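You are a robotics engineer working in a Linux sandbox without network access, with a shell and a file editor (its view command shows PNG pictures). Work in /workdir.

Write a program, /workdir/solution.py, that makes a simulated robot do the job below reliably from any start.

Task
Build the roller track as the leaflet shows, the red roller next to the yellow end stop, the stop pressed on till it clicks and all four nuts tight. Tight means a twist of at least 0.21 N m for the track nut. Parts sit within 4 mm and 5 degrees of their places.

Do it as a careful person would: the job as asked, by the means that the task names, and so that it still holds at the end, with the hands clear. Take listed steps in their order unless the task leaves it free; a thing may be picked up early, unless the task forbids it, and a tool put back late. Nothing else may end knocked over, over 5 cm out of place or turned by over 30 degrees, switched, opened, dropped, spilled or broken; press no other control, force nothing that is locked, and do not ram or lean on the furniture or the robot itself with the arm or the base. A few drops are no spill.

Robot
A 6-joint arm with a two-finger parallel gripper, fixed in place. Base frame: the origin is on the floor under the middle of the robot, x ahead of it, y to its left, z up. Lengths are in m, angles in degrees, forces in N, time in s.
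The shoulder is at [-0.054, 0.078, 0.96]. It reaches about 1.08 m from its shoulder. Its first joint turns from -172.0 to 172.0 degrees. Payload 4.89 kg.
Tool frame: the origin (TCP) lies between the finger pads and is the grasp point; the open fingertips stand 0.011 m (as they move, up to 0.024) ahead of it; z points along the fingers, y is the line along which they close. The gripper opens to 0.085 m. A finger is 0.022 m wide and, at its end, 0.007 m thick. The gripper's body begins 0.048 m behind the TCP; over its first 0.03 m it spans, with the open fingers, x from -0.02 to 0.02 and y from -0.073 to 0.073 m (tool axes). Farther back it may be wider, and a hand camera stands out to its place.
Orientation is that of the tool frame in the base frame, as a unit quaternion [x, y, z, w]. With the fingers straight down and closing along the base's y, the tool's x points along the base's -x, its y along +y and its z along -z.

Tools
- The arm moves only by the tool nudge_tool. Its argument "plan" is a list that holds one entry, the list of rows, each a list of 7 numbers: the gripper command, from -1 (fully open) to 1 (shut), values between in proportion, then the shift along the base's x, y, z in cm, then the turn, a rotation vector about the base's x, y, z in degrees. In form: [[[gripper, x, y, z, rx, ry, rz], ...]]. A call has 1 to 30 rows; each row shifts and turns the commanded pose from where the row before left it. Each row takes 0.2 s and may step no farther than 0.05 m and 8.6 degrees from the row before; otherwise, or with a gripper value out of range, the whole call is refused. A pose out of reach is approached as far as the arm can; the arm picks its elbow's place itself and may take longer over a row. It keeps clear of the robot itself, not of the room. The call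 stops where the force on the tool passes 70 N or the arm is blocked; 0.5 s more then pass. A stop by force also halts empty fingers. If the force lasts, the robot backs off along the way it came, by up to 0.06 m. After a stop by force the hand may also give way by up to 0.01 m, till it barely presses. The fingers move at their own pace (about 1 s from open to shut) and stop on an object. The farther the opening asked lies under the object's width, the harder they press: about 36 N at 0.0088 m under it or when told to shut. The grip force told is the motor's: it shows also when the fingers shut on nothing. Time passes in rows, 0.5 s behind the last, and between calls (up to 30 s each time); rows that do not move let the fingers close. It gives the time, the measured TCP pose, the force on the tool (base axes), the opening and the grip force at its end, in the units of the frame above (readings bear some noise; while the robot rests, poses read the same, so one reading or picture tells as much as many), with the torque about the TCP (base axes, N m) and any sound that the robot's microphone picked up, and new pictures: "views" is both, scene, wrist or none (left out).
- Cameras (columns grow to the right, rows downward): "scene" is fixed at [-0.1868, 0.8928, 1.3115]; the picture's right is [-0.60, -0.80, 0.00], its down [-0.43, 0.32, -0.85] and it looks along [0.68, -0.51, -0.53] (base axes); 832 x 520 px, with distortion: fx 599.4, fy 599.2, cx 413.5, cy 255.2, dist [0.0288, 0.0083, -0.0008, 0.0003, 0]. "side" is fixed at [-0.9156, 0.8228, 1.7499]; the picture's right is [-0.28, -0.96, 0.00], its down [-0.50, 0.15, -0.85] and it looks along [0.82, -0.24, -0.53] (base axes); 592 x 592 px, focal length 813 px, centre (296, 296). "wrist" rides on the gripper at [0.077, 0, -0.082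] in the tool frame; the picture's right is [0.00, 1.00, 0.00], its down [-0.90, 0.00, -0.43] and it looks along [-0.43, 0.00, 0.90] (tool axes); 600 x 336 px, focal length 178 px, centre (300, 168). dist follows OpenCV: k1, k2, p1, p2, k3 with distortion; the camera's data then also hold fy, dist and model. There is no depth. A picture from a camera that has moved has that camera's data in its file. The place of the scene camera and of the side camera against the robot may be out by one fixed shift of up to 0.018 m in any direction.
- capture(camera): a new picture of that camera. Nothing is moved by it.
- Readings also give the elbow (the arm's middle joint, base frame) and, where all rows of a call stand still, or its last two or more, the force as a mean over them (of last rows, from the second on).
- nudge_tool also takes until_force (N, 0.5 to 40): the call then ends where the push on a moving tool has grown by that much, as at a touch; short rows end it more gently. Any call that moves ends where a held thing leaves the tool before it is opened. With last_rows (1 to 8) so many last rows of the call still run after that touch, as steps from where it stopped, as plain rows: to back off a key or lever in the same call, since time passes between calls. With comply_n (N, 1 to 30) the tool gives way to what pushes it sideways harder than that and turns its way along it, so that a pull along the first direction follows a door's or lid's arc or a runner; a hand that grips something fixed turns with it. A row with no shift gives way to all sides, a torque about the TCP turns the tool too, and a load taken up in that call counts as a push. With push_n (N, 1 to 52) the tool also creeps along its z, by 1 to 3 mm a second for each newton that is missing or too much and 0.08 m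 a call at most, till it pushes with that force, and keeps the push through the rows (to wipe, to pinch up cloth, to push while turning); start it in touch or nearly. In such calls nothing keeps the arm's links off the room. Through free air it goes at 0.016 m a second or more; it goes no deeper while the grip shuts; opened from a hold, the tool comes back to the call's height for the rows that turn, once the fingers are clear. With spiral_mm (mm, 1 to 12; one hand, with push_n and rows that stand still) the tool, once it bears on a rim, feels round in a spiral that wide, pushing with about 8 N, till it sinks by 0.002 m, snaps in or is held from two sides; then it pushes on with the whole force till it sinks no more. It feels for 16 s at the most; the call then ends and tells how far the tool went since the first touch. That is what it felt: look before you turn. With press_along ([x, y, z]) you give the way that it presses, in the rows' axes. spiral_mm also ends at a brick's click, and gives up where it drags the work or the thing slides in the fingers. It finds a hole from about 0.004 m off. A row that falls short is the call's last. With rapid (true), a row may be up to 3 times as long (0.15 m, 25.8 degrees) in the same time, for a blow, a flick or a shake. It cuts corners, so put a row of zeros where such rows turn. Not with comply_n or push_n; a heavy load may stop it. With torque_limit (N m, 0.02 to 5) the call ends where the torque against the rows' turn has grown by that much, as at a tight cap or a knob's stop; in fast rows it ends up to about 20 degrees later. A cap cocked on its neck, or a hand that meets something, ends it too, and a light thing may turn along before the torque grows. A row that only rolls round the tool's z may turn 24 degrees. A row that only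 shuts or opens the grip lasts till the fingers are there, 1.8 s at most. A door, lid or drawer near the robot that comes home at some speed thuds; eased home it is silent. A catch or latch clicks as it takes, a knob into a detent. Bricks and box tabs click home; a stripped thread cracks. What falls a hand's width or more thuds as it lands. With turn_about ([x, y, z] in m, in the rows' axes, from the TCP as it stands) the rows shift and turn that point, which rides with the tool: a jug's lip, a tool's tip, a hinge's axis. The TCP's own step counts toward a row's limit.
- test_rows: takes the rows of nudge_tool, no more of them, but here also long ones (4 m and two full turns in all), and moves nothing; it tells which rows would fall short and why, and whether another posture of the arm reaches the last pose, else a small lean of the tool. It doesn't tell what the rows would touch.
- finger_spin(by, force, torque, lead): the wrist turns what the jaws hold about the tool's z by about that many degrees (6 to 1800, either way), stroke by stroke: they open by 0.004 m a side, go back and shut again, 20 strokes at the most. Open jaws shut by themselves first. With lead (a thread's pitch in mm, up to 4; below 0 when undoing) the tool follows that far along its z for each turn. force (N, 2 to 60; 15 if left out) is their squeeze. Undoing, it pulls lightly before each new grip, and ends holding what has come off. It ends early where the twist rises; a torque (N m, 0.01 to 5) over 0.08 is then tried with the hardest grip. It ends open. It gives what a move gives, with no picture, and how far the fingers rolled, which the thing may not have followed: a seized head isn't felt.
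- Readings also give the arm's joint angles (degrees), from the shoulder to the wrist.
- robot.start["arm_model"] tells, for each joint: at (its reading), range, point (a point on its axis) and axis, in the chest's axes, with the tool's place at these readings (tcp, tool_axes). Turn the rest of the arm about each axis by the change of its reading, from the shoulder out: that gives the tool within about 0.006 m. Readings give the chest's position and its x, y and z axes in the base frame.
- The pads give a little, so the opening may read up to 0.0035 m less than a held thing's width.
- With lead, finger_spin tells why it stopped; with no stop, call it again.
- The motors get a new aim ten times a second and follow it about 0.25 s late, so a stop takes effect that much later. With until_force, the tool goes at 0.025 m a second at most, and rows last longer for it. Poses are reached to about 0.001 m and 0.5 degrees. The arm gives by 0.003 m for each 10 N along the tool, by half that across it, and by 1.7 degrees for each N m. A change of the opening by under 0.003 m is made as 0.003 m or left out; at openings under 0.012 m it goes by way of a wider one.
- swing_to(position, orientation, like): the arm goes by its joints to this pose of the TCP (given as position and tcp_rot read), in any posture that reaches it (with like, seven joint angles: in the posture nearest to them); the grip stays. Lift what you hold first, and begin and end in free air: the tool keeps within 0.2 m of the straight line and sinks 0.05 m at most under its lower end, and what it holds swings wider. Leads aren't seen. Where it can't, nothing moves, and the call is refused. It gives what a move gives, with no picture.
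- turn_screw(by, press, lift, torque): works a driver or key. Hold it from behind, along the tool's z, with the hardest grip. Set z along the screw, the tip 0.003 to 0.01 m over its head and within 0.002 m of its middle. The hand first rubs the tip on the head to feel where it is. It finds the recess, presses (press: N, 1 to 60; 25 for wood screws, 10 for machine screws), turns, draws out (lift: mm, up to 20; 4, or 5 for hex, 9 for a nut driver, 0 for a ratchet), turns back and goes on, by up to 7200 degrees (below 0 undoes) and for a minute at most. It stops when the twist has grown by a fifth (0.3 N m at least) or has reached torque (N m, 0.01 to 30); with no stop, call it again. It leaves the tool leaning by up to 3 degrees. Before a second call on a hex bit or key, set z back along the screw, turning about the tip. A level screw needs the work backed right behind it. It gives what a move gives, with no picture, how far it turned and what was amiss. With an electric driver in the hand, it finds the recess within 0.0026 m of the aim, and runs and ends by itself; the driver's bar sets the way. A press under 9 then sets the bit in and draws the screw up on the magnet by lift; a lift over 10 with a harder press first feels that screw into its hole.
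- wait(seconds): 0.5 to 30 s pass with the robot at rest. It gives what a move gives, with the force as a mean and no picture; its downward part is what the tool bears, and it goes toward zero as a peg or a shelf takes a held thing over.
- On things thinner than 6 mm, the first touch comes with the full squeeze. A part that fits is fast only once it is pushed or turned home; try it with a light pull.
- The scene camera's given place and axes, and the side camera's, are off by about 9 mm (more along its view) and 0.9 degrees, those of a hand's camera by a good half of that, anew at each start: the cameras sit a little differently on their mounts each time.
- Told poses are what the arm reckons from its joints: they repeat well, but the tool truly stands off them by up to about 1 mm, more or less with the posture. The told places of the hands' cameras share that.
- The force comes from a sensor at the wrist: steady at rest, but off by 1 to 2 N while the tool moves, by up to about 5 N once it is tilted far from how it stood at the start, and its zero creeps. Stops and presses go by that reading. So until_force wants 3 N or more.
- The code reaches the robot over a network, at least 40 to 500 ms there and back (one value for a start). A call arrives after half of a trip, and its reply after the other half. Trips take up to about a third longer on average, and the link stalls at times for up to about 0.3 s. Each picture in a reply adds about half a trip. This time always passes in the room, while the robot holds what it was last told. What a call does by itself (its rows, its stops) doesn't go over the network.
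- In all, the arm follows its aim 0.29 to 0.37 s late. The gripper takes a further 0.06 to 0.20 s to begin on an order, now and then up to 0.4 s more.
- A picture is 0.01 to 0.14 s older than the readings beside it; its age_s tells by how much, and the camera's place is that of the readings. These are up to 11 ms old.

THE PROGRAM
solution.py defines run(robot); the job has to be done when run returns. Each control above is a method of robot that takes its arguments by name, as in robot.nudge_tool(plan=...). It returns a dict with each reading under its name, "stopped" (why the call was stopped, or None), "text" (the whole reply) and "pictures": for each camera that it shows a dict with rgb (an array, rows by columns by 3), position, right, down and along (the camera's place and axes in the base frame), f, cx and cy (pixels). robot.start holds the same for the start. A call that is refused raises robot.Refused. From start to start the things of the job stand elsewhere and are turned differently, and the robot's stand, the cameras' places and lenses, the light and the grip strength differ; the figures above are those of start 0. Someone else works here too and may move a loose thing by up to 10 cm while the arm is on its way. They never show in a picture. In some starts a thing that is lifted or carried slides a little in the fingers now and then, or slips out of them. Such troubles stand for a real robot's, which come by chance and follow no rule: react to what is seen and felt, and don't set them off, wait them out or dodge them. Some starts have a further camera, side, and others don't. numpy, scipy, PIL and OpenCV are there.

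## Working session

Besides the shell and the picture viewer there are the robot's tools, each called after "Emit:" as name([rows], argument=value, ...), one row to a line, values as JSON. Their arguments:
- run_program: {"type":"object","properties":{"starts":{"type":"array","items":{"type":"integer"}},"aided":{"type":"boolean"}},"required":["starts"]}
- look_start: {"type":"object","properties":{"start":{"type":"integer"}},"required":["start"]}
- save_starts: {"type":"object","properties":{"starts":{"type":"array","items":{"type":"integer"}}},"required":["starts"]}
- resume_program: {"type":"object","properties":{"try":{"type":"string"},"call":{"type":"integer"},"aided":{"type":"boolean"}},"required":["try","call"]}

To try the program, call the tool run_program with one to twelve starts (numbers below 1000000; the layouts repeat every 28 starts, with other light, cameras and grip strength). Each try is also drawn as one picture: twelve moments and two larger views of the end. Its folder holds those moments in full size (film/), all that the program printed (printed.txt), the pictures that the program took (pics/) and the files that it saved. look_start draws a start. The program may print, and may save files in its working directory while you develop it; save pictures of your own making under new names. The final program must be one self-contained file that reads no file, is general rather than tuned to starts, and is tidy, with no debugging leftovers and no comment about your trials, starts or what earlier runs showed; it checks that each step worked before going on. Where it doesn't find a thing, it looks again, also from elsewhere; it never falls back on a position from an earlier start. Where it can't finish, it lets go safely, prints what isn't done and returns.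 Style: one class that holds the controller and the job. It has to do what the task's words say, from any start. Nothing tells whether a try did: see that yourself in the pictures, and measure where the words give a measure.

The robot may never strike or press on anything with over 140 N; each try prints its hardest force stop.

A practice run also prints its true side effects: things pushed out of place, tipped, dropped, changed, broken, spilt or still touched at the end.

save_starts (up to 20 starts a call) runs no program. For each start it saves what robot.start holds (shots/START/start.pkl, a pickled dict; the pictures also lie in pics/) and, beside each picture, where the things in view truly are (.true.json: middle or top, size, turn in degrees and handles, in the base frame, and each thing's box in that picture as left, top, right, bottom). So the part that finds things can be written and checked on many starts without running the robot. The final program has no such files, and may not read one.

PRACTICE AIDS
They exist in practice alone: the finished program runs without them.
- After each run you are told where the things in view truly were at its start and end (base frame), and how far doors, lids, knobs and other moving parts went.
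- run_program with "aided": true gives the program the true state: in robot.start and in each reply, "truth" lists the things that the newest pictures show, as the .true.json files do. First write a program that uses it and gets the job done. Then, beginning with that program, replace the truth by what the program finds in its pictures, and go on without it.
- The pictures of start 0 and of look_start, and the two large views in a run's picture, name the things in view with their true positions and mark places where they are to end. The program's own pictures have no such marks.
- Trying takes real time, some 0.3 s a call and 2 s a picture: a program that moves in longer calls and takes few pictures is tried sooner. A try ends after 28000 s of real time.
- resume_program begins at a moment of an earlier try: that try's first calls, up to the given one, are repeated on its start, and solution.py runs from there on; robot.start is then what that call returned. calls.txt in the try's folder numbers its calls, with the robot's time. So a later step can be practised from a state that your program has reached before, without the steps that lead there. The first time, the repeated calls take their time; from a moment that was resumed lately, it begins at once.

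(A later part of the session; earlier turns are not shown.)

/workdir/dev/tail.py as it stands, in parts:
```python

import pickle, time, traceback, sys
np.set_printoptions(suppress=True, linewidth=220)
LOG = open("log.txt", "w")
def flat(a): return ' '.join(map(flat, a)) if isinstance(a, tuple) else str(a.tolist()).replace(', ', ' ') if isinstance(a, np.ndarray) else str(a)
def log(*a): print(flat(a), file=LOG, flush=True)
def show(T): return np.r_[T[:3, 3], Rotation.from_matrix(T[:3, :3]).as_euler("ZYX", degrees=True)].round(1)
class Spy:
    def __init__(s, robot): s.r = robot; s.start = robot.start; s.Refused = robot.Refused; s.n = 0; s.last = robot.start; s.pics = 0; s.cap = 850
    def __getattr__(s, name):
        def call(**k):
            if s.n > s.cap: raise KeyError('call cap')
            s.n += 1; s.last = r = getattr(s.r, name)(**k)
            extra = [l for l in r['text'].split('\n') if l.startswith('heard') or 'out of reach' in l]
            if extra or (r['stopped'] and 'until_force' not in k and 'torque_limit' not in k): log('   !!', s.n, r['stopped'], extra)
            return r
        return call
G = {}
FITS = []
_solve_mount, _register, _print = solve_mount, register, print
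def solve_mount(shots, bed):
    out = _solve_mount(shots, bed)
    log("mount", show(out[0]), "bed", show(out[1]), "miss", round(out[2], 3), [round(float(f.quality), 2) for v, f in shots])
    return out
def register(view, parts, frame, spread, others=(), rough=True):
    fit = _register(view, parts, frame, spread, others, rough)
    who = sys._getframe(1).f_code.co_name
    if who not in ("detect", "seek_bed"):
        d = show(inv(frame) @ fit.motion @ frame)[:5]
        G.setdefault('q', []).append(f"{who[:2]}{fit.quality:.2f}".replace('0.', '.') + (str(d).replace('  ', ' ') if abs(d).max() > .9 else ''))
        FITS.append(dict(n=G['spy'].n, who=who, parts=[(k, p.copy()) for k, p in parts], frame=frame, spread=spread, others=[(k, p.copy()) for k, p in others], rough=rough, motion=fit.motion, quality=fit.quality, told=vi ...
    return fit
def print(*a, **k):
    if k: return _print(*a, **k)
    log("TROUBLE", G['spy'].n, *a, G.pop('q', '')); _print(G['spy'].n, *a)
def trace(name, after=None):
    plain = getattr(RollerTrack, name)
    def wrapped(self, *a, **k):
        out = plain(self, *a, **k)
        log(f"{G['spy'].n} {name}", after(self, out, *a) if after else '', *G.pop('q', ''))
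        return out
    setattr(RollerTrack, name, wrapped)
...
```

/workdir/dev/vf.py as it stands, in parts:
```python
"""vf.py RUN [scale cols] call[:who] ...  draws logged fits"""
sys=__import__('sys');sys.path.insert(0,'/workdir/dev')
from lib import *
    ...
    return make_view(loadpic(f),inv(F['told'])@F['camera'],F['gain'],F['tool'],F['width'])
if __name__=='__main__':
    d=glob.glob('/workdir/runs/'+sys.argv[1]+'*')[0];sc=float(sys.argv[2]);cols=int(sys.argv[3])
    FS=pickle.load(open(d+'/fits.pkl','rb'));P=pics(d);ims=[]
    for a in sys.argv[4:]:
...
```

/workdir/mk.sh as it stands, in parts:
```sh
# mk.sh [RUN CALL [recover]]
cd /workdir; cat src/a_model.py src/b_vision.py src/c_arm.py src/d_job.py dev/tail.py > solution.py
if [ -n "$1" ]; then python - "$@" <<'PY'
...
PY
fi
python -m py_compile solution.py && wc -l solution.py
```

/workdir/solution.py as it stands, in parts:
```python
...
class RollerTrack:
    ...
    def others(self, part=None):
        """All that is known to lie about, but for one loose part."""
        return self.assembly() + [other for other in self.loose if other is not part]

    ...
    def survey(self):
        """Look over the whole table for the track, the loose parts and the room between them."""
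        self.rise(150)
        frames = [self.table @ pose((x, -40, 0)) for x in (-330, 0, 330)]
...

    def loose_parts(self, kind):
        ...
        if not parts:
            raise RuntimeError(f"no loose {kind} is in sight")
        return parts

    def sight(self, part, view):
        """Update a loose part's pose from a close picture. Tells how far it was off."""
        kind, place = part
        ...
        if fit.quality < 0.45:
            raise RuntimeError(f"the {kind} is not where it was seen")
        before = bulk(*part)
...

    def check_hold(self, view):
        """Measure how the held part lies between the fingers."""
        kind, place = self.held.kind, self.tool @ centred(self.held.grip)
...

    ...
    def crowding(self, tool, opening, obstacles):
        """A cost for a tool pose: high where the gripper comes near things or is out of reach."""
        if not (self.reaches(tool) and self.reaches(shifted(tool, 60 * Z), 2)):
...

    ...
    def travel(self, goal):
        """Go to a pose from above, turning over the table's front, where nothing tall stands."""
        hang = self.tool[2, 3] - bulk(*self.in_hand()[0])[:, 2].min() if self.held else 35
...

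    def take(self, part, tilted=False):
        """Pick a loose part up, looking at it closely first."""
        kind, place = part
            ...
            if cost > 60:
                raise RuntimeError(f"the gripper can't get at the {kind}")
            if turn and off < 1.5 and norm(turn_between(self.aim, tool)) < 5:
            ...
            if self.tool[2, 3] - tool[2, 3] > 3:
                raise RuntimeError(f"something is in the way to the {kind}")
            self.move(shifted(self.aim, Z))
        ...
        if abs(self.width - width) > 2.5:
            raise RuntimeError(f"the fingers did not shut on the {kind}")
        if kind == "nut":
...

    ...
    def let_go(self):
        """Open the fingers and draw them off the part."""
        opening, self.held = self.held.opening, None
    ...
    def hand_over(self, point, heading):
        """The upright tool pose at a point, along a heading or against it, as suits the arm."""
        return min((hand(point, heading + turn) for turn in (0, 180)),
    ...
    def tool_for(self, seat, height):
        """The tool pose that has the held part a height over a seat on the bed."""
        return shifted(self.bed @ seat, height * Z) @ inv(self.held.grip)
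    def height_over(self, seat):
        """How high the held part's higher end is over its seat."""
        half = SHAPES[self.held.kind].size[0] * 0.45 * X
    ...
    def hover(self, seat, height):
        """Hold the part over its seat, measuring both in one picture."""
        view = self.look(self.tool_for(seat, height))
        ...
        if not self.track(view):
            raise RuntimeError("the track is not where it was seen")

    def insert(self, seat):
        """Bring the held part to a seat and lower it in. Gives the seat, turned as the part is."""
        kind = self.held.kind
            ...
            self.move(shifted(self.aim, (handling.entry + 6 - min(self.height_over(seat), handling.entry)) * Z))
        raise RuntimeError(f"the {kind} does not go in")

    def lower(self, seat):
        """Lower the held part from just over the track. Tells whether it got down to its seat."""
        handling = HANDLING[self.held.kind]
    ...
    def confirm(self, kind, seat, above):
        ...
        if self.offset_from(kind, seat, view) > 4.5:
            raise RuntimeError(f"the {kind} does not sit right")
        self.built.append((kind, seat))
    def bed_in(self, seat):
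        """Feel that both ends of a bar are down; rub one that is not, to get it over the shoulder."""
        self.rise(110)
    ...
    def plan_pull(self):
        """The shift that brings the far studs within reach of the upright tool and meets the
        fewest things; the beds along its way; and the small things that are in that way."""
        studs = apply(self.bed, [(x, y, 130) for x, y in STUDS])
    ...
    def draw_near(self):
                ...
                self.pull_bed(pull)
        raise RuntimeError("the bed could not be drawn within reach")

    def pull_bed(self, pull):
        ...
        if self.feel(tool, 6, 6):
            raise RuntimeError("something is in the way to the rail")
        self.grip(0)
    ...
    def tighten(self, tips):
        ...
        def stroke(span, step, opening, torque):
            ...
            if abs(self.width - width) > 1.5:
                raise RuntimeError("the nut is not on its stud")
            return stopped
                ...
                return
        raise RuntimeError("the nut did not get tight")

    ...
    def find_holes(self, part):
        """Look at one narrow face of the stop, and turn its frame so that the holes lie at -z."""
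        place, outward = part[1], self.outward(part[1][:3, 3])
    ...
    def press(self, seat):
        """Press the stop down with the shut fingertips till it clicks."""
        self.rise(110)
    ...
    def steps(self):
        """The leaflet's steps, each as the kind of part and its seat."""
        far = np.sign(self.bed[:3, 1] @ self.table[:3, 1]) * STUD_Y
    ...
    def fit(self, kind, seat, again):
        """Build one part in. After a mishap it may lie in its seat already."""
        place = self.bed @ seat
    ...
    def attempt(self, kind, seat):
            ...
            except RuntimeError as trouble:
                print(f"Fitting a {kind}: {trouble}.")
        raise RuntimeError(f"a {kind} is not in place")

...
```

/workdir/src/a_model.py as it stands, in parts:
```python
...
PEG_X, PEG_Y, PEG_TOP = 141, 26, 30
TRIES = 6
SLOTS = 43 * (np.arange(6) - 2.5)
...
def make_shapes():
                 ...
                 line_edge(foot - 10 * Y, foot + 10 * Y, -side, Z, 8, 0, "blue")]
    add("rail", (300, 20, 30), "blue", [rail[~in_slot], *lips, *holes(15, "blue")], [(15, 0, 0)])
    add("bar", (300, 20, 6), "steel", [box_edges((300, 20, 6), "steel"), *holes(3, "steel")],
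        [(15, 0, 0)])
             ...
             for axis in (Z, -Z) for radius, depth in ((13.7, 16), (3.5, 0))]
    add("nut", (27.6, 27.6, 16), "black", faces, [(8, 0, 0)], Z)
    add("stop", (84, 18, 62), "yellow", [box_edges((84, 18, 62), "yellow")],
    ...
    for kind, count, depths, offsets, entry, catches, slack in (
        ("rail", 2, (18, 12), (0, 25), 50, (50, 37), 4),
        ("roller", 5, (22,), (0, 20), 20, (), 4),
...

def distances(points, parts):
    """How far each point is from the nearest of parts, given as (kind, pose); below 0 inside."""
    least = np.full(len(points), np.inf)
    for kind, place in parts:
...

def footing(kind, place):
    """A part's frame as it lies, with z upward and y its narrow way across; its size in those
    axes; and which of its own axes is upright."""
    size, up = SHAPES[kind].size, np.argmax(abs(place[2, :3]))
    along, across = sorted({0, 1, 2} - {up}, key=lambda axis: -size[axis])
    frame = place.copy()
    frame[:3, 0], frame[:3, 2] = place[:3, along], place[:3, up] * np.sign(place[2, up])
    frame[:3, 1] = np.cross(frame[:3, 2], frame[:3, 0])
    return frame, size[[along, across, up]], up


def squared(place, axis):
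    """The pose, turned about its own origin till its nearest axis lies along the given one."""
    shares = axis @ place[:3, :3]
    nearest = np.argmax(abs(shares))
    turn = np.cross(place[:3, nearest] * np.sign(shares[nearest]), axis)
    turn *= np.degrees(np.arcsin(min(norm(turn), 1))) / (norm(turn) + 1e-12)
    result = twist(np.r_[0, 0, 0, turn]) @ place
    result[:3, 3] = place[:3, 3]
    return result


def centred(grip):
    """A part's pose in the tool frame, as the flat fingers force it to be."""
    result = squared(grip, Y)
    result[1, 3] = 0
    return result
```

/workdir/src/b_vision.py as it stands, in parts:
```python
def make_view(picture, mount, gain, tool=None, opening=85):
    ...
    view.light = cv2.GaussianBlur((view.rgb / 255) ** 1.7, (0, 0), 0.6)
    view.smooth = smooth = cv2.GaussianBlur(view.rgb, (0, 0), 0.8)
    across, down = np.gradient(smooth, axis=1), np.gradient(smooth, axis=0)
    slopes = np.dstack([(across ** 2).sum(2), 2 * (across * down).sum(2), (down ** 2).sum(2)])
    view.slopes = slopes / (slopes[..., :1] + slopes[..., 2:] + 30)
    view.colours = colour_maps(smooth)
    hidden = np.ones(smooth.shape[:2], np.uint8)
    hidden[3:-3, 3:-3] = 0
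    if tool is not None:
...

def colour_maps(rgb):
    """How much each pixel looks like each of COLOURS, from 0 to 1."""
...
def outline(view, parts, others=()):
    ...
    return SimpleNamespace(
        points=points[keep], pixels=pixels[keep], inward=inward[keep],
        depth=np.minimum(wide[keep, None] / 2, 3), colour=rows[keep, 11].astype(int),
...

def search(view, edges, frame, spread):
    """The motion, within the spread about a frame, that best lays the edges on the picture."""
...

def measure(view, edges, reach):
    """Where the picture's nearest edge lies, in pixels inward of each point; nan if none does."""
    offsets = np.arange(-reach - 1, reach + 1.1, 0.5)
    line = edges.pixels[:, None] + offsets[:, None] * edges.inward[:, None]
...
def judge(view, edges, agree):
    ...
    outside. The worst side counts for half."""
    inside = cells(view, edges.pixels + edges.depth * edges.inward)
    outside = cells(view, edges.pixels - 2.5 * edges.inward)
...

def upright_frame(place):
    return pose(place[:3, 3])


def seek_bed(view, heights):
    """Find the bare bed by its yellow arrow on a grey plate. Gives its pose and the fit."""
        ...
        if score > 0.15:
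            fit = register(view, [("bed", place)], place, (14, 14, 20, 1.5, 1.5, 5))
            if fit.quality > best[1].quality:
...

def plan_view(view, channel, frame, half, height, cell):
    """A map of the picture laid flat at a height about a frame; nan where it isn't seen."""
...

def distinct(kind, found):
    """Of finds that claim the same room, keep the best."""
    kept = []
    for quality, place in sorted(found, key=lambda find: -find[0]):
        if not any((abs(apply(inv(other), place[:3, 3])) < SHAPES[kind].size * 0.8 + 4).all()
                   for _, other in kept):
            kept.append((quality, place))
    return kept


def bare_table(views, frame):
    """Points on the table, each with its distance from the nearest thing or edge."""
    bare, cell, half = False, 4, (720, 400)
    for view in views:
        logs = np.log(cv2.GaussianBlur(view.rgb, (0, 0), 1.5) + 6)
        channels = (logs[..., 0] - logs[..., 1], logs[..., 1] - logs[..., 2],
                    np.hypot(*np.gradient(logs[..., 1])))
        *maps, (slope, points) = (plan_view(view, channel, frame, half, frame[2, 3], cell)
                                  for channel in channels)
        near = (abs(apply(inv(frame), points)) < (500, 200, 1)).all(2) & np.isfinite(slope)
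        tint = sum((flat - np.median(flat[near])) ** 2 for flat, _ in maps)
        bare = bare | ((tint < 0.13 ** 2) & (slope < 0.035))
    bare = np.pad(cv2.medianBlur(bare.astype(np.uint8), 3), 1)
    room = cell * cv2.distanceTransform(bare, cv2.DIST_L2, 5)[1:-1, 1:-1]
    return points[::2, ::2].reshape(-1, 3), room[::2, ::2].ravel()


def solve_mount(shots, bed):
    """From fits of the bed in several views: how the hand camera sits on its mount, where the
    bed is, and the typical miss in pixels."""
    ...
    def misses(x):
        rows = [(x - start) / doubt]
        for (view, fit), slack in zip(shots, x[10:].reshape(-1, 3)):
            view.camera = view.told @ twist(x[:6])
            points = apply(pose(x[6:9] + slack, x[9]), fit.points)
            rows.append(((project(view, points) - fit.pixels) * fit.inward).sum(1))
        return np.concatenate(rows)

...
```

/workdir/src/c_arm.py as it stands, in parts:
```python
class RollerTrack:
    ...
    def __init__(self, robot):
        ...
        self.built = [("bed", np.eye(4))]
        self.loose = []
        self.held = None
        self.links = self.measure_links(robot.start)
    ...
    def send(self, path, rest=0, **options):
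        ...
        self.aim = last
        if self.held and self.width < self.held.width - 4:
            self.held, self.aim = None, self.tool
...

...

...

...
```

View /workdir/v/a.png

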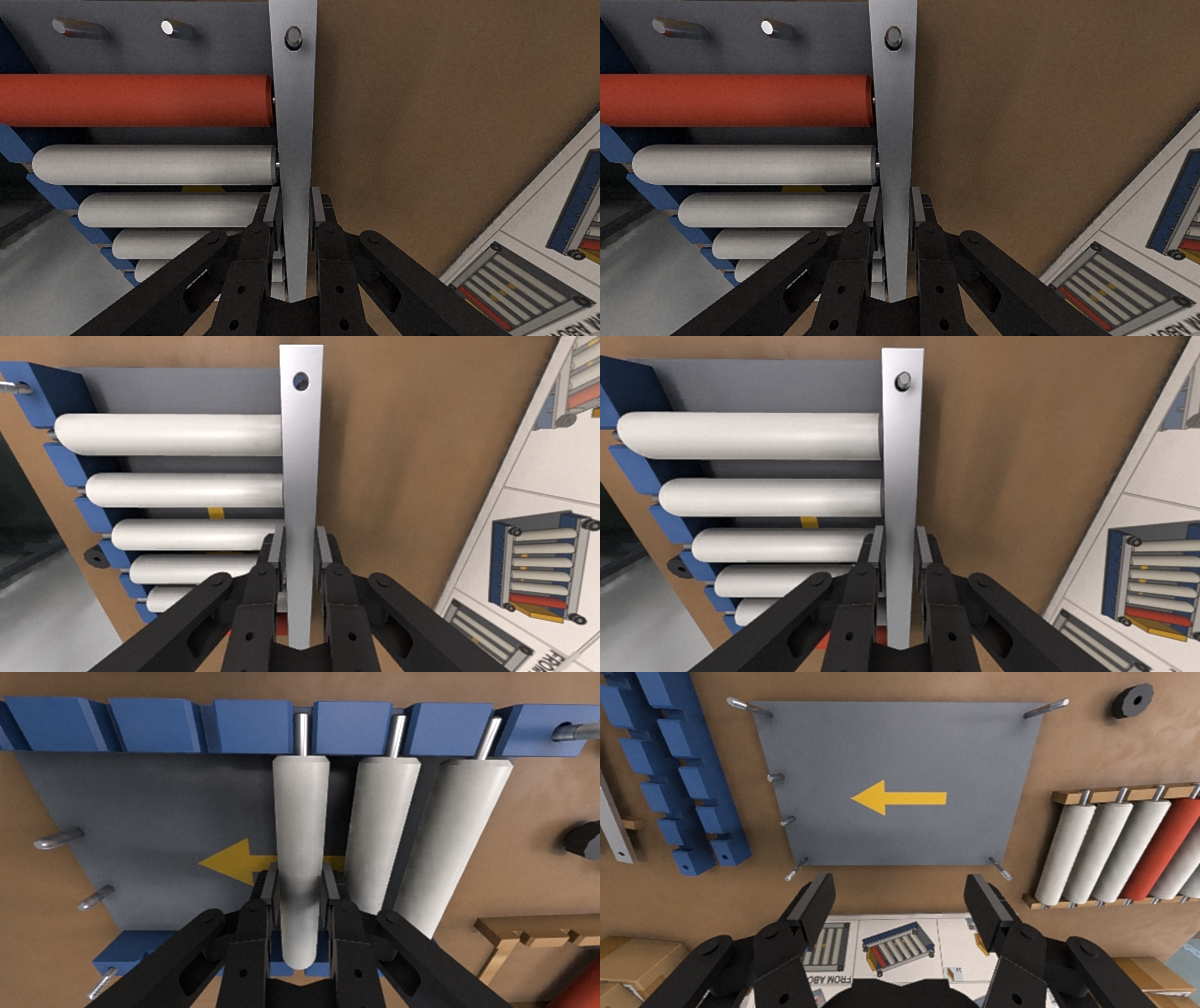

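```bash
cd /workdir && cat > dev/pv.py <<'E'
"""pv.py cols RUN:call ...   wrist pictures by call number (nearest fit at or after), survey = 3 views"""
import sys;sys.path.insert(0,'/workdir/dev')
from vf import *
def file_at(run,n):
    d=glob.glob('/workdir/runs/'+run+'*')[0];FS=pickle.load(open(d+'/fits.pkl','rb'));P=pics(d)
    order=[];i=0
    for F in FS:
        c=[k for k,(f,p) in enumerate(P) if norm(p-F['told'][:3,3])<1e-3 and k>=i-2]
        if c: i=max(i,c[0]);order.append((F['n'],P[c[0]][0],F))
    m=max(k for k,_,_ in order if k<=n);out={}
    for k,f,F in order:
        if k==m: out.setdefault(f,F)
    return sorted(out.items())
if __name__=='__main__':
    ims=[]
    for a in sys.argv[2:]:
        r,n,*w=a.split(':');fs=file_at(r,int(n))
        for f,F in ([fs[int(k)] for k in w] if w else fs):
            im=cv2.imread(f)[:,:,::-1].copy();cv2.putText(im,a+' '+f.split('/')[-1][:3],(5,18),0,.5,(0,255,255),1);ims.append(im)
    tile(ims,'/workdir/v/a.png',int(sys.argv[1]))
E
python dev/pv.py 2 017_start104:319:1:2 017_start105:352:1:2 017_start105:239:0 017_start105:12:0
```

```text
(no output)
```

View /workdir/v/a.png

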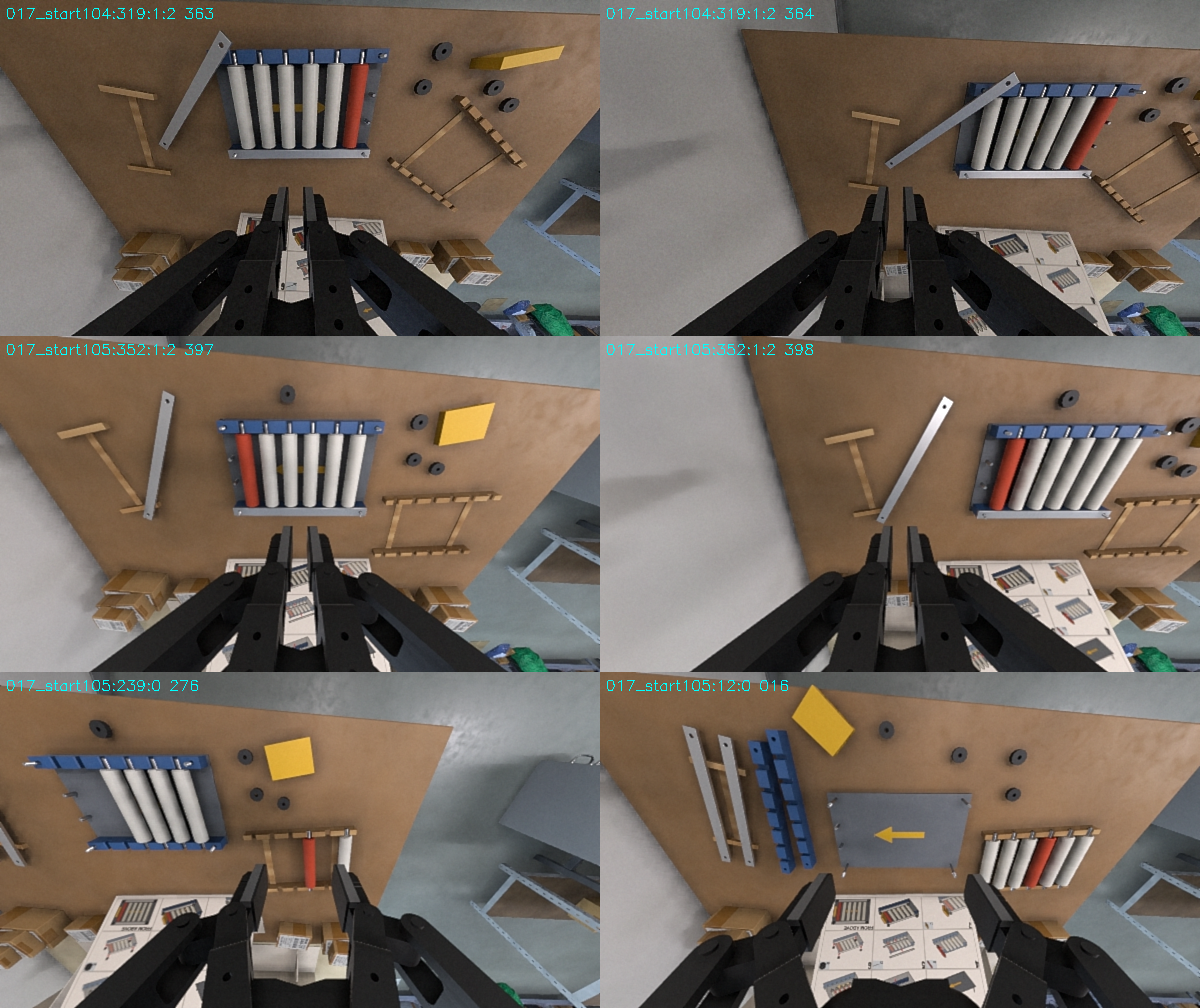

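```bash
cd /workdir && cat > dev/slides.py <<'E'
import sys;sys.path.insert(0,'/workdir/dev')
from lib import *
for d in sorted(sum((glob.glob('/workdir/runs/'+a+'*') for a in sys.argv[1:]),[])):
    FS=pickle.load(open(d+'/fits.pkl','rb'));out=[];by={}
    for F in FS:
        if F['who']=='check_hold': by.setdefault(F['n'],[]).append(F)
    for n,fs in by.items():
        F=fs[1] if fs[1]['quality']>fs[0]['quality']+.08 else fs[0]
        m=show(inv(F['frame'])@F['motion']@F['frame'])
        if max(abs(m[[0,2]]).max(),abs(m[4]))>2.5 or F['quality']<.4: out.append(f"{n}:{F['parts'][0][0]} q{F['quality']:.2f} x{m[0]:.0f} z{m[2]:.0f} p{m[4]:.0f}")
    print(d[-12:],len(by),'; '.join(out))
E
python dev/slides.py 014 015 017; grep -h "take" runs/017_start10[245]/log.txt | awk '{printf "%s:%s ",$1,$3}'
```

```text
s/014_start0 57 
s/015_start0 211 
/015_start11 68 49:nut q0.35 x-0 z-0 p0
017_start100 51 
017_start101 59 
017_start102 57 
017_start103 57 263:bar q0.85 x-0 z-0 p3; 270:bar q0.84 x-0 z-1 p4
017_start104 51 
017_start105 52 88:stop q0.78 x0 z-5 p-1
017_start106 51 
017_start107 55 189:roller q0.50 x7 z-2 p2; 209:red roller q0.64 x3 z2 p0; 232:bar q0.66 x-1 z0 p3
19:rail 46:nut 87:nut 102:nut 133:rail 160:roller 179:roller 198:roller 218:roller 237:roller 257:red 276:bar 312:bar 351:nut 19:rail 47:stop 62:nut 77:nut 92:nut 115:rail 142:roller 162:roller 182:roller 201:roller 221:roller 241:red 260:bar 311:bar 42:rail 85:stop 100:nut 123:rail 152:roller 171:roller 191:roller 222:roller 261:roller 280:red 299:bar 344:bar 
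```

```bash
cd /workdir && cat > dev/ed.py <<'E'
def sub(f,a,b,n=1):
    s=open(f).read(); assert s.count(a)==n,(f,a,s.count(a)); open(f,'w').write(s.replace(a,b))
def between(f,a,b,new):
    s=open(f).read(); i=s.index(a); k=s.index(b,i) if b else len(s); open(f,'w').write(s[:i]+new+s[k:])
A,B,C,D,T='src/a_model.py','src/b_vision.py','src/c_arm.py','src/d_job.py','dev/tail.py'
E
cp -r src src_bak2; python - <<'E'
exec(open('dev/ed.py').read())
# ---------- model
sub(A,'''holes(15, "blue")], [(15, 0, 0)])''','''holes(15, "blue")],
        [(15, 0, 0), (10, 0, 90), (10, 0, -90)])''')
sub(A,'''        [(15, 0, 0)])
    for kind''','''        [(15, 0, 0)])
    for kind''')
sub(A,'''"black", faces, [(8, 0, 0)], Z)''','''"black", faces, [(8, 0, 0), (13.5, 90, 0)], Z)''')
sub(A,'TRIES = 6','TRIES = 8\nFLIP = 55')
between(A,'        ("rail", 2, (18','\n\ndef distances','''        ("rail", 2, (18, 12), (0, 25, 50), 50, (50, 37), 4),
        ("roller", 5, (22, 18), (0, 20, 40), 20, (), 4),
        ("red roller", 1, (22, 18), (0, 20, 40), 20, (), 4),
        ("bar", 2, (9.5, 6), (43, 0, 86), 20, (20, 7), 13),
        ("nut", 4, (11, 8), (0,), 14, (), 10),
        ("stop", 1, (19, 12), (0, 18), 22, (22,), 6))}
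''')
between(A,'def footing(','def squared(','''def footing(kind, place):
    """A part's frame as it lies, with z upward and y the way to grip it; and its size in those axes."""
    shape, up = SHAPES[kind], np.argmax(abs(place[2, :3]))
    along, across = sorted({0, 1, 2} - {up},
                           key=lambda axis: -shape.size[axis] if shape.axis is None else axis == 1)
    frame = place.copy()
    frame[:3, 0], frame[:3, 2] = place[:3, along], place[:3, up] * np.sign(place[2, up])
    frame[:3, 1] = np.cross(frame[:3, 2], frame[:3, 0])
    return frame, shape.size[[along, across, up]]


def unrolled(kind, place):
    """The pose of a round part, turned about its axis till its y lies level."""
    axis = SHAPES[kind].axis
    if axis is None:
        return place
    x, y, z = place[:3, :3] @ axis
    pitch = np.arctan2(-z, np.hypot(x, y)) if axis[0] else np.arctan2(np.hypot(x, y), z)
    return pose(place[:3, 3], bearing((x, y)), np.degrees(pitch))


def clashes(kind, place, others):
    """Whether a part would stick deep in the other parts."""
    half = SHAPES[kind].size / 2
    core = half - half.min()
    return gap(apply(place, lattice(corners(-core, core), 20)), others) < half.min() - 5


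''')
sub(A,'''def centred(grip):
    """A part's pose in the tool frame, as the flat fingers force it to be."""
    result = squared(grip, Y)
''','''def centred(kind, grip):
    """A part's pose in the tool frame, as the flat fingers force it to be."""
    result = squared(DOWN @ unrolled(kind, DOWN @ grip), Y)
    if kind == "nut":
        result = pose(grip[:3, 3], 0, np.degrees(np.arctan2(grip[0, 2], grip[2, 2])))
''')
between(A,'def centred(',None,'''def centred(kind, grip):
    """A part's pose in the tool frame, as the flat fingers force it to be."""
    axis = SHAPES[kind].axis
    if axis is None:
        result = squared(grip, Y)
    else:
        x, _, z = grip[:3, :3] @ axis
        if axis[0]:
            pitch = np.arctan2(-z, x)
        else:
            pitch = np.arctan2(-x, -z) + np.pi if z < 0 else np.arctan2(x, z) + np.pi
        result = pose(grip[:3, 3], 0, np.degrees(pitch))
        result = result if result[2, 2] < 0 else result @ pose(roll=180)
    result[1, 3] = 0
    return result
''')
between(A,'def centred(',None,'''def centred(kind, grip):
    """A part's pose in the tool frame, as the flat fingers force it to be."""
    axis = SHAPES[kind].axis
    if axis is None:
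        result = squared(grip, Y)
    else:
        x, _, z = grip[:3, :3] @ axis
        pitch = bearing((x, -z) if axis[0] else (z, x))
        result = pose(grip[:3, 3], 0, 180 + wrap(2 * pitch) / 2)
    result[1, 3] = 0
    return result
''')
# ---------- vision
sub(B,'''    view.smooth = smooth = cv2.GaussianBlur(view.rgb, (0, 0), 0.8)
    across, down = np.gradient(smooth, axis=1), np.gradient(smooth, axis=0)
    slopes = np.dstack([(across ** 2).sum(2), 2 * (across * down).sum(2), (down ** 2).sum(2)])
    view.slopes = slopes / (slopes[..., :1] + slopes[..., 2:] + 30)
    view.colours = colour_maps(smooth)
    hidden = np.ones(smooth.shape[:2], np.uint8)
''','''    view.smooth = cv2.GaussianBlur(view.rgb, (0, 0), 0.8)
    view.slopes, view.colours = slope_maps(view.smooth), colour_maps(view.smooth)
    view.blurred = {}
    hidden = np.ones(view.rgb.shape[:2], np.uint8)
''')
sub(B,'''def colour_maps(rgb):''','''def slope_maps(rgb):
    """Three maps that, weighted by x x, x y and y y of a normal, tell of an edge across it."""
    across, down = np.gradient(rgb, axis=1), np.gradient(rgb, axis=0)
    slopes = np.dstack([(across ** 2).sum(2), 2 * (across * down).sum(2), (down ** 2).sum(2)])
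    return slopes / (slopes[..., :1] + slopes[..., 2:] + 30)


def colour_maps(rgb):''')
sub(B,'''        points=points[keep], pixels=pixels[keep], inward=inward[keep],''','''        view=view, points=points[keep], pixels=pixels[keep], inward=inward[keep],''')
between(B,'def search(','def measure(','''def scorer(edges, frame, count):
    """Two functions of many steps about a frame: how far each moves the edges in their picture,
    and how well it lays them on the picture when that is blurred."""
    view, few = edges.view, np.random.default_rng(0).permutation(len(edges.points))[:count]
    local = apply(inv(frame), edges.points[few])
    inward, depth, colour = edges.inward[few], edges.depth[few], edges.colour[few]
    weights = np.c_[inward[:, 0] ** 2, inward.prod(1), inward[:, 1] ** 2]

    def pixels_for(steps):
        turns = Rotation.from_rotvec(steps[:, 3:], degrees=True).as_matrix()
        return project(view, apply(frame, local @ turns.transpose(0, 2, 1) + steps[:, None, :3]))

    def sway(steps):
        return abs(((pixels_for(steps) - edges.pixels[few]) * inward).sum(2)).mean(1)

    def score(steps, blur):
        if blur not in view.blurred:
            view.blurred[blur] = [cv2.GaussianBlur(maps, (0, 0), blur)
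                                  for maps in (view.slopes * (1 + blur / 2), view.colours)]
        slopes, colours = view.blurred[blur]
        pixels = pixels_for(steps)
        on, inside, outside = (cells(view, pixels + k * inward) for k in (0, depth, -2 - blur))
        like = colours[(*inside, colour)]
        total = (slopes[on] * weights).sum(2).clip(0, 1) * (0.3 + 0.7 * like)
        total += 0.5 * (like - edges.outer[few] * colours[(*outside, colour)])
        return np.where(view.hidden[on], 0.3, total).mean(1)

    return sway, score


def search(outlines, frame, spread):
    """The motion, within the spread about a frame, that best lays outlines on their pictures."""
    sways, scores = zip(*(scorer(edges, frame, 40 + 100 // len(outlines)) for edges in outlines))
    sway = np.mean([sway(np.diag(spread)) for sway in sways], axis=0) + 0.1
    random = np.random.default_rng(0)
    steps = random.uniform(-1, 1, (3000, 6)) * spread
    steps[0] = 0
    for blur in (6, 3.6, 2.2, 1.3, 0.8, 0.45):
        if blur > max(norm(sway) / 5.5, 1):
            continue
        best = steps[np.argsort(-sum(score(steps, blur) for score in scores))[:30]]
        jitter = random.normal(size=(30, 30, 6)) * np.minimum(blur / sway, 0.3) * spread
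        jitter[:, 0] = 0
        steps = (best[:, None] + jitter).reshape(-1, 6).clip(-spread, spread)
    return frame @ twist(best[0]) @ inv(frame)


''')
between(B,'def measure(','    offsets = np','''def measure(edges, reach):
    """Where the picture's nearest edge lies, in pixels inward of each point; nan if none does."""
    view = edges.view
''')
between(B,'def register(','    inside = cells(view, edges.pixels + edges.depth','''def register(views, parts, frame, spread, others=()):
    """Fit parts, moved as one, to pictures. The spread tells how far they may be off along and
    about the frame's axes. Gives their motion, its quality, and the edges that were matched."""
    spread, motion = np.array(spread, float), np.eye(4)
    for reach in ([0] if spread[:3].max() > 2 else []) + [2.5, 1.5, 1.5]:
        moved = [(kind, motion @ place) for kind, place in parts]
        outlines = [outline(view, moved, others) for view in views]
        outlines = [edges for edges in outlines if len(edges.points) >= 16]
        if not outlines:
            return SimpleNamespace(motion=np.eye(4), quality=0.0)
        if not reach:
            motion = search(outlines, frame, spread)
            continue
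        for edges in outlines:
            edges.found = measure(edges, reach)
            edges.good = good = edges.sharp & np.isfinite(edges.found)
            edges.local = apply(inv(motion @ frame), edges.points[good])
            edges.wanted = edges.pixels[good] + edges.found[good, None] * edges.inward[good]

        def misses(step):
            return np.concatenate([misfit(edges, frame @ twist(step)) for edges in outlines])

        sofar = inv(frame) @ motion @ frame
        step = np.r_[sofar[:3, 3], turn_between(np.eye(4), sofar)]
        slope = 100 * np.transpose([misses(step + unit) - misses(step) for unit in np.eye(6) / 100])
        for scale in (reach, reach / 2, 0.5, 0.4):
            miss = misses(step)
            weighted = slope.T / (1 + (miss / scale) ** 2) ** 2
            step -= np.linalg.solve(weighted @ slope + np.diag(spread ** -2.0),
                                    weighted @ miss + step * spread ** -2.0)
        motion = frame @ twist(step) @ inv(frame)
    marks = sorted(judge(edges, motion @ frame) for edges in outlines)
    quality = sum(marks[-3:]) / min(len(views), max(2, len(marks)), 3)
    return SimpleNamespace(motion=motion, quality=quality, outlines=outlines)


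def best_fit(views, parts, frame, spreads, others=()):
    """Fit with one spread after the other; a wider one has to do clearly better to be taken."""
    best = register(views, parts, frame, spreads[0], others)
    for spread in spreads[1:]:
        if best.quality < 0.92:
            fit = register(views, parts, frame, spread, others)
            best = fit if fit.quality > best.quality + 0.07 else best
    return best


def misfit(edges, frame):
    """By how many pixels the matched edges miss the picture's, with their frame at a pose."""
    pixels = project(edges.view, apply(frame, edges.local))
    return ((pixels - edges.wanted) * edges.inward[edges.good]).sum(1)


def judge(edges, frame):
    """From 0 to 1: whether the edges are there, with the right colour inside and another one
    outside. The worst side counts for half."""
    view, agree = edges.view, ~edges.sharp & np.isfinite(edges.found)
    agree[edges.good] = abs(misfit(edges, frame)) < 0.9
''')
sub(B,'''def upright_frame(place):
    return pose(place[:3, 3])


''','')
sub(B,'fit = register(view, [("bed", place)]','fit = register([view], [("bed", place)]')
between(B,'def plan_view(','def distinct(','''def plan_view(view, maps, frame, half, height, cell):
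    """Maps of a picture laid flat at a height about a frame; where they are seen; their points."""
    xs, ys = (np.arange(-h, h, cell) for h in half)
    points = apply(frame, np.dstack([*np.meshgrid(xs, ys), np.zeros((len(ys), len(xs)))]))
    points[..., 2] = height
    pixels = project(view, points)
    flat = cv2.remap(maps.astype(np.float32), pixels.astype(np.float32), None, cv2.INTER_LINEAR)
    return flat, ~view.hidden[cells(view, pixels)], points


def kernels(length, width, yaw, cell):
    """Two filters for a footprint with these half sizes: for its colour and for its long edges."""
    radius = int((np.hypot(length, width) + 14) / cell)
    xs, ys = np.meshgrid(*[np.arange(-radius, radius + 1) * cell] * 2)
    cos, sin = toward(yaw)[:2]
    a, b = abs(xs * cos + ys * sin) - length, abs(ys * cos - xs * sin) - width
    ends = (b < 0) & (a > 3) & (a < 12)
    if length == width:
        a = b = np.hypot(xs, ys) - length
        ends = (b > 3) & (b < 10)
    inside, sides = np.maximum(a, b) < -1, (a < 12) & (b > 3) & (b < 10)
    rim = (a < 3) & (abs(b) < 3)
    colour = inside / inside.sum() - 0.4 * sides / sides.sum() - 0.3 * ends / ends.sum()
    return colour.astype(np.float32), (rim / rim.sum()).astype(np.float32)


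def guesses(view, kind, rest, frame, known):
    """Where a picture may show a part that rests in a given way near a frame on the table, as
    (score, pose). The edges of known parts don't count."""
    shape, cell, rest = SHAPES[kind], 2.5, pose(rest[0] * Z, 0, *rest[1:])
    length, width, tall = (abs(rest[:3, :3]) @ shape.size / 2).round(1)
    level = frame[2, 3] + rest[2, 3] + tall * (shape.axis is None or abs(rest[2, :3] @ shape.axis))
    novel = np.ones(view.hidden.shape, np.uint8)
    novel[cells(view, outline(view, known).pixels)] = 0
    maps = np.dstack([view.smooth, view.colours[..., COLOURS.index(shape.colour)],
                      cv2.erode(novel, np.ones((5, 5)))])
    flat, seen, points = plan_view(view, maps, frame, (340, 290), level, cell)
    colour = np.where(seen, flat[..., 3], 0.3)
    slopes = slope_maps(flat[..., :3]) * (flat[..., 4] * seen)[..., None]
    yaws = [0] if length == width else np.arange(0, 180, 300 / max(length, width))
    scores = []
    for yaw in yaws:
        x, y, _ = toward(yaw + 90)
        edges = slopes @ np.float32((1, 0, 1) if length == width else (x * x, x * y, y * y))
        scores.append(sum(cv2.filter2D(image, -1, kernel, borderType=cv2.BORDER_REPLICATE)
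                          for image, kernel in zip((colour, edges), kernels(length, width, yaw, cell))))
    top, which = np.max(scores, axis=0), np.argmax(scores, axis=0)
    peaks = np.argwhere((top > 0.7) & (top >= cv2.dilate(top, np.ones((11, 11)))))
    return [(top[at], pose([*points[at][:2], frame[2, 3]], bearing(frame[:3, 0]) + yaws[which[at]]) @ rest)
            for at in sorted(map(tuple, peaks), key=lambda at: -top[at])[:8]]


def fit_resting(views, kind, place, known):
    """Fit a part that rests about as given. Gives the quality and the pose."""
    turn = 1000 / SHAPES[kind].size[0]
    spreads = (8, 8, 1, 0.2, 0.2, min(turn, 15)), (10, 8, 10, 6, min(turn, 8), min(turn, 15))
    fit = best_fit(views, [(kind, place)], footing(kind, place)[0], spreads, known)
    return fit.quality, unrolled(kind, fit.motion @ place)


def fit_fallen(views, kind, place, eye, known):
    """Fit a part that lies higher along the line of sight than given, and perhaps aslant."""
    frame, ray = footing(kind, place)[0], eye - place[:3, 3]
    place, frame = shifted(place, 20 / ray[2] * ray), shifted(frame, 20 / ray[2] * ray)
    frame[:3, 2] = ray / norm(ray)
    frame[:3, 1] = np.cross(ray, frame[:3, 0]) / norm(np.cross(ray, frame[:3, 0]))
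    frame[:3, 0] = np.cross(frame[:3, 1], frame[:3, 2])
    size = SHAPES[kind].size[0]
    tilt = np.clip(4000 / size, 14, 30)
    fit = register(views, [(kind, place)], frame,
                   (8 + size / 20, 8, 34 * norm(ray) / ray[2], tilt, tilt, tilt / 2), known)
    return fit_resting(views, kind, unrolled(kind, fit.motion @ place), known)


''')
between(B,'def distinct(','def solve_mount(','''def distinct(kind, found):
    """Of finds that claim the same room, keep the best. Each begins with its score and pose."""
    kept = []
    for find in sorted(found, key=lambda find: -find[0]):
        if not any((abs(apply(inv(other[1]), find[1][:3, 3])) < SHAPES[kind].size / 2).all()
                   for other in kept):
            kept.append(find)
    return kept


def bare_table(views, frame):
    """Points on the table, each with its distance from the nearest thing or edge."""
    bare, cell = False, 4
    for view in views:
        logs = np.log(cv2.GaussianBlur(view.rgb, (0, 0), 1.5) + 6)
        maps = np.dstack([np.diff(logs), np.hypot(*np.gradient(logs[..., 1]))])
        flat, seen, points = plan_view(view, maps, frame, (720, 400), frame[2, 3], cell)
        near = (abs(apply(inv(frame), points)) < (500, 200, 1)).all(2) & seen
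        tint = norm(flat[..., :2] - np.median(flat[near, :2], axis=0), axis=2)
        bare = bare | (seen & (tint < 0.13) & (flat[..., 2] < 0.035))
    bare = np.pad(cv2.medianBlur(bare.astype(np.uint8), 3), 1)
    room = cell * cv2.distanceTransform(bare, cv2.DIST_L2, 5)[1:-1, 1:-1]
    return points[::2, ::2].reshape(-1, 3), room[::2, ::2].ravel()


''')
sub(B,'''        for (view, fit), slack in zip(shots, x[10:].reshape(-1, 3)):
            view.camera = view.told @ twist(x[:6])
            points = apply(pose(x[6:9] + slack, x[9]), fit.points)
            rows.append(((project(view, points) - fit.pixels) * fit.inward).sum(1))
''','''        for edges, slack in zip(shots, x[10:].reshape(-1, 3)):
            edges.view.camera = edges.view.told @ twist(x[:6])
            rows.append(misfit(edges, pose(x[6:9] + slack, x[9])))
''')
sub(B,'From fits of the bed in several views:',"From the bed's matched edges in several views:")
sub(C,'shots.append((view, fit))','shots += fit.outlines')
# ---------- arm
sub(C,'''        self.loose = []
''','''        self.loose, self.bumps = [], []
        self.surveys = 0
''')
between(C,'    def viewpoint(','    def front(','''    def viewpoint(self, point, heading, pitch, distance):
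        """A tool pose from which the hand camera has a point in its clear field. Where that is
        out of reach, it is swung about the point toward the robot."""
        place = hand((0, 0, 0), heading, pitch)
        place = shifted(place, -apply(place, (-0.2 * X + 0.98 * Z) * distance + (77, 0, -82)))
        for _ in range(16):
            if self.posture(shifted(place, point))[0] < 6:
                place = twist(np.r_[0, 0, 0, 2.5 * toward(self.outward(point) - 90)]) @ place
        return self.within_reach(shifted(place, point))

''')
sub(C,'''        if self.held and self.width < self.held.width - 4:''','''        if self.held and self.width < self.held.width - self.held.give:''')
E
cat > src/d_job.py <<'E'

    # ---- What lies where ----

    def assembly(self):
        return [(kind, self.bed @ place) for kind, place in self.built]

    def in_hand(self):
        return [(self.held.kind, self.tool @ self.held.grip)] if self.held else []

    def others(self, part=None):
        """All that is known to lie about, but for one loose part."""
        return self.assembly() + [other for other in self.loose if other is not part]

    def obstacles(self, part=None):
        return self.others(part) + [("pin", self.bed @ pin) for pin in PINS] + self.bumps

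    def missing(self, kind):
        return HANDLING[kind].count - sum(name == kind for name, _ in self.others())

    def loose_parts(self, kind):
        parts = [part for part in self.loose if part[0] == kind]
        if not parts:
            raise RuntimeError(f"no loose {kind} is in sight")
        return parts

    def track(self, views, wide=(15, 15, 1, 0.05, 0.05, 6), fresh=()):
        """Update the bed's pose from pictures. Rollers have play in their slots and only hide things."""
        bed = levelled(self.bed, self.table[2, 3])
        firm = [(kind, bed @ place) for kind, place in self.built if "roller" not in kind]
        others = [part for part in self.assembly() if "roller" in part[0]]
        fit = best_fit(views, firm, bed, [(2, 2, 0.5, 0.05, 0.05, 0.7), wide],
                       [*others, *fresh, *self.in_hand(), *self.loose])
        if fit.quality < 0.38:
            raise RuntimeError("the track is not where it was seen")
        place = fit.motion @ bed
        self.bed = levelled(place, place[2, 3])

    def survey(self, seats=()):
        """Look over the whole table for the track, the loose parts and the room between them.
        Parts may also have dropped into the given seats."""
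        self.rise(150)
        self.opening, self.surveys = 12, self.surveys + 1
        frames = [self.table @ pose((x, -60, 0)) for x in range(-400, 401, 200)]
        frames.sort(key=lambda frame: frame[:3, 3] @ self.table[:3, 0],
                    reverse=apply(inv(self.table), self.tool[:3, 3])[0] > 0)
        heading = bearing(self.table[:3, 1])
        views = [self.look(self.viewpoint(frame[:3, 3], heading, (-22, 5)[index % 2], 420))
                 for index, frame in enumerate(frames, self.surveys)]
        self.take_stock(views, frames, seats)

    def take_stock(self, views, frames, seats):
        self.room = bare_table(views, self.table)
        self.track(views[1:4], (110, 110, 1, 0.05, 0.05, 30))
        known = self.loose + [(kind, self.bed @ seat) for kind, seat in seats]
        self.loose = []
        for part in known:
            others = self.assembly() + [other for other in known[:-1] if other is not part]
            self.accept(part[0], [fit_resting(views, *part, others)], 0.6)
        for fallen, kind in product((False, True), HANDLING):
            if not self.missing(kind):
                continue
            rests = SHAPES[kind].rests[:None if fallen or kind == "stop" else 1]
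            found = [[(*guess, view.camera[:3, 3]) for view, frame in zip(views, frames)
                      for guess in guesses(view, kind, rest, frame, self.others())] for rest in rests]
            for _, place, eye in (guess for some in found
                                  for guess in distinct(kind, some)[:5 + self.missing(kind)]):
                if fallen:
                    self.finds.append(fit_fallen(views, kind, place, eye, self.others()))
                elif not clashes(kind, place, self.others()):
                    self.finds.append(fit_resting(views, kind, place, self.others()))

    def accept(self, kind, finds, least):
        """Count the best finds of a kind as loose parts, as far as such parts are missing."""
        for quality, place in sorted(finds, key=lambda find: -find[0]):
            on_table = bulk(kind, place)[:, 2].min() > self.table[2, 3] - (12 if kind == "nut" else 4)
            if (quality > least and on_table and self.missing(kind)
                    and not clashes(kind, place, self.others())):
                self.loose.append((kind, place))

    def sight(self, part, view):
        """Update a loose part's pose from a close picture. Tells how far it was off."""
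        kind, place = part
        size, askew = SHAPES[kind].size[0], kind == "nut" and not self.lies_flat(part)
        tilt = 20 if askew else 0.2
        spread = 9, 9, 1, tilt, tilt, tilt if kind == "nut" else 600 / size
        fit = register([view], [part], pose(place[:3, 3]), spread, self.others(part))
        if fit.quality < (0.3 if askew else 0.45):
            raise RuntimeError(f"the {kind} is not where it was seen")
        off = norm(bulk(kind, fit.motion @ place) - bulk(*part), axis=1).max()
        place[:] = unrolled(kind, fit.motion @ place)
        return off

    def lies_flat(self, part):
        """Whether a part rests on the table on one of its faces."""
        frame, size = footing(*part)
        return frame[2, 2] > 0.975 and frame[2, 3] - size[2] / 2 < self.table[2, 3] + 4

    def sits_at(self, part, seat, slack):
        """Whether both ends of a part are over their places in a seat, and no higher than the slack."""
        kind, place = part
        end = SHAPES[kind].size / 2 * (Z if kind == "nut" else X)
        local = inv(self.bed @ seat) @ place
        miss = abs(local[:3, 3]) + abs(abs(local[:3, :3] @ end) - end)
        return norm(miss[:2]) < 5 and miss[2] < slack

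    def check_hold(self, view):
        """Measure how the held part lies between the fingers."""
        kind = self.held.kind
        place = self.tool @ centred(kind, self.held.grip)
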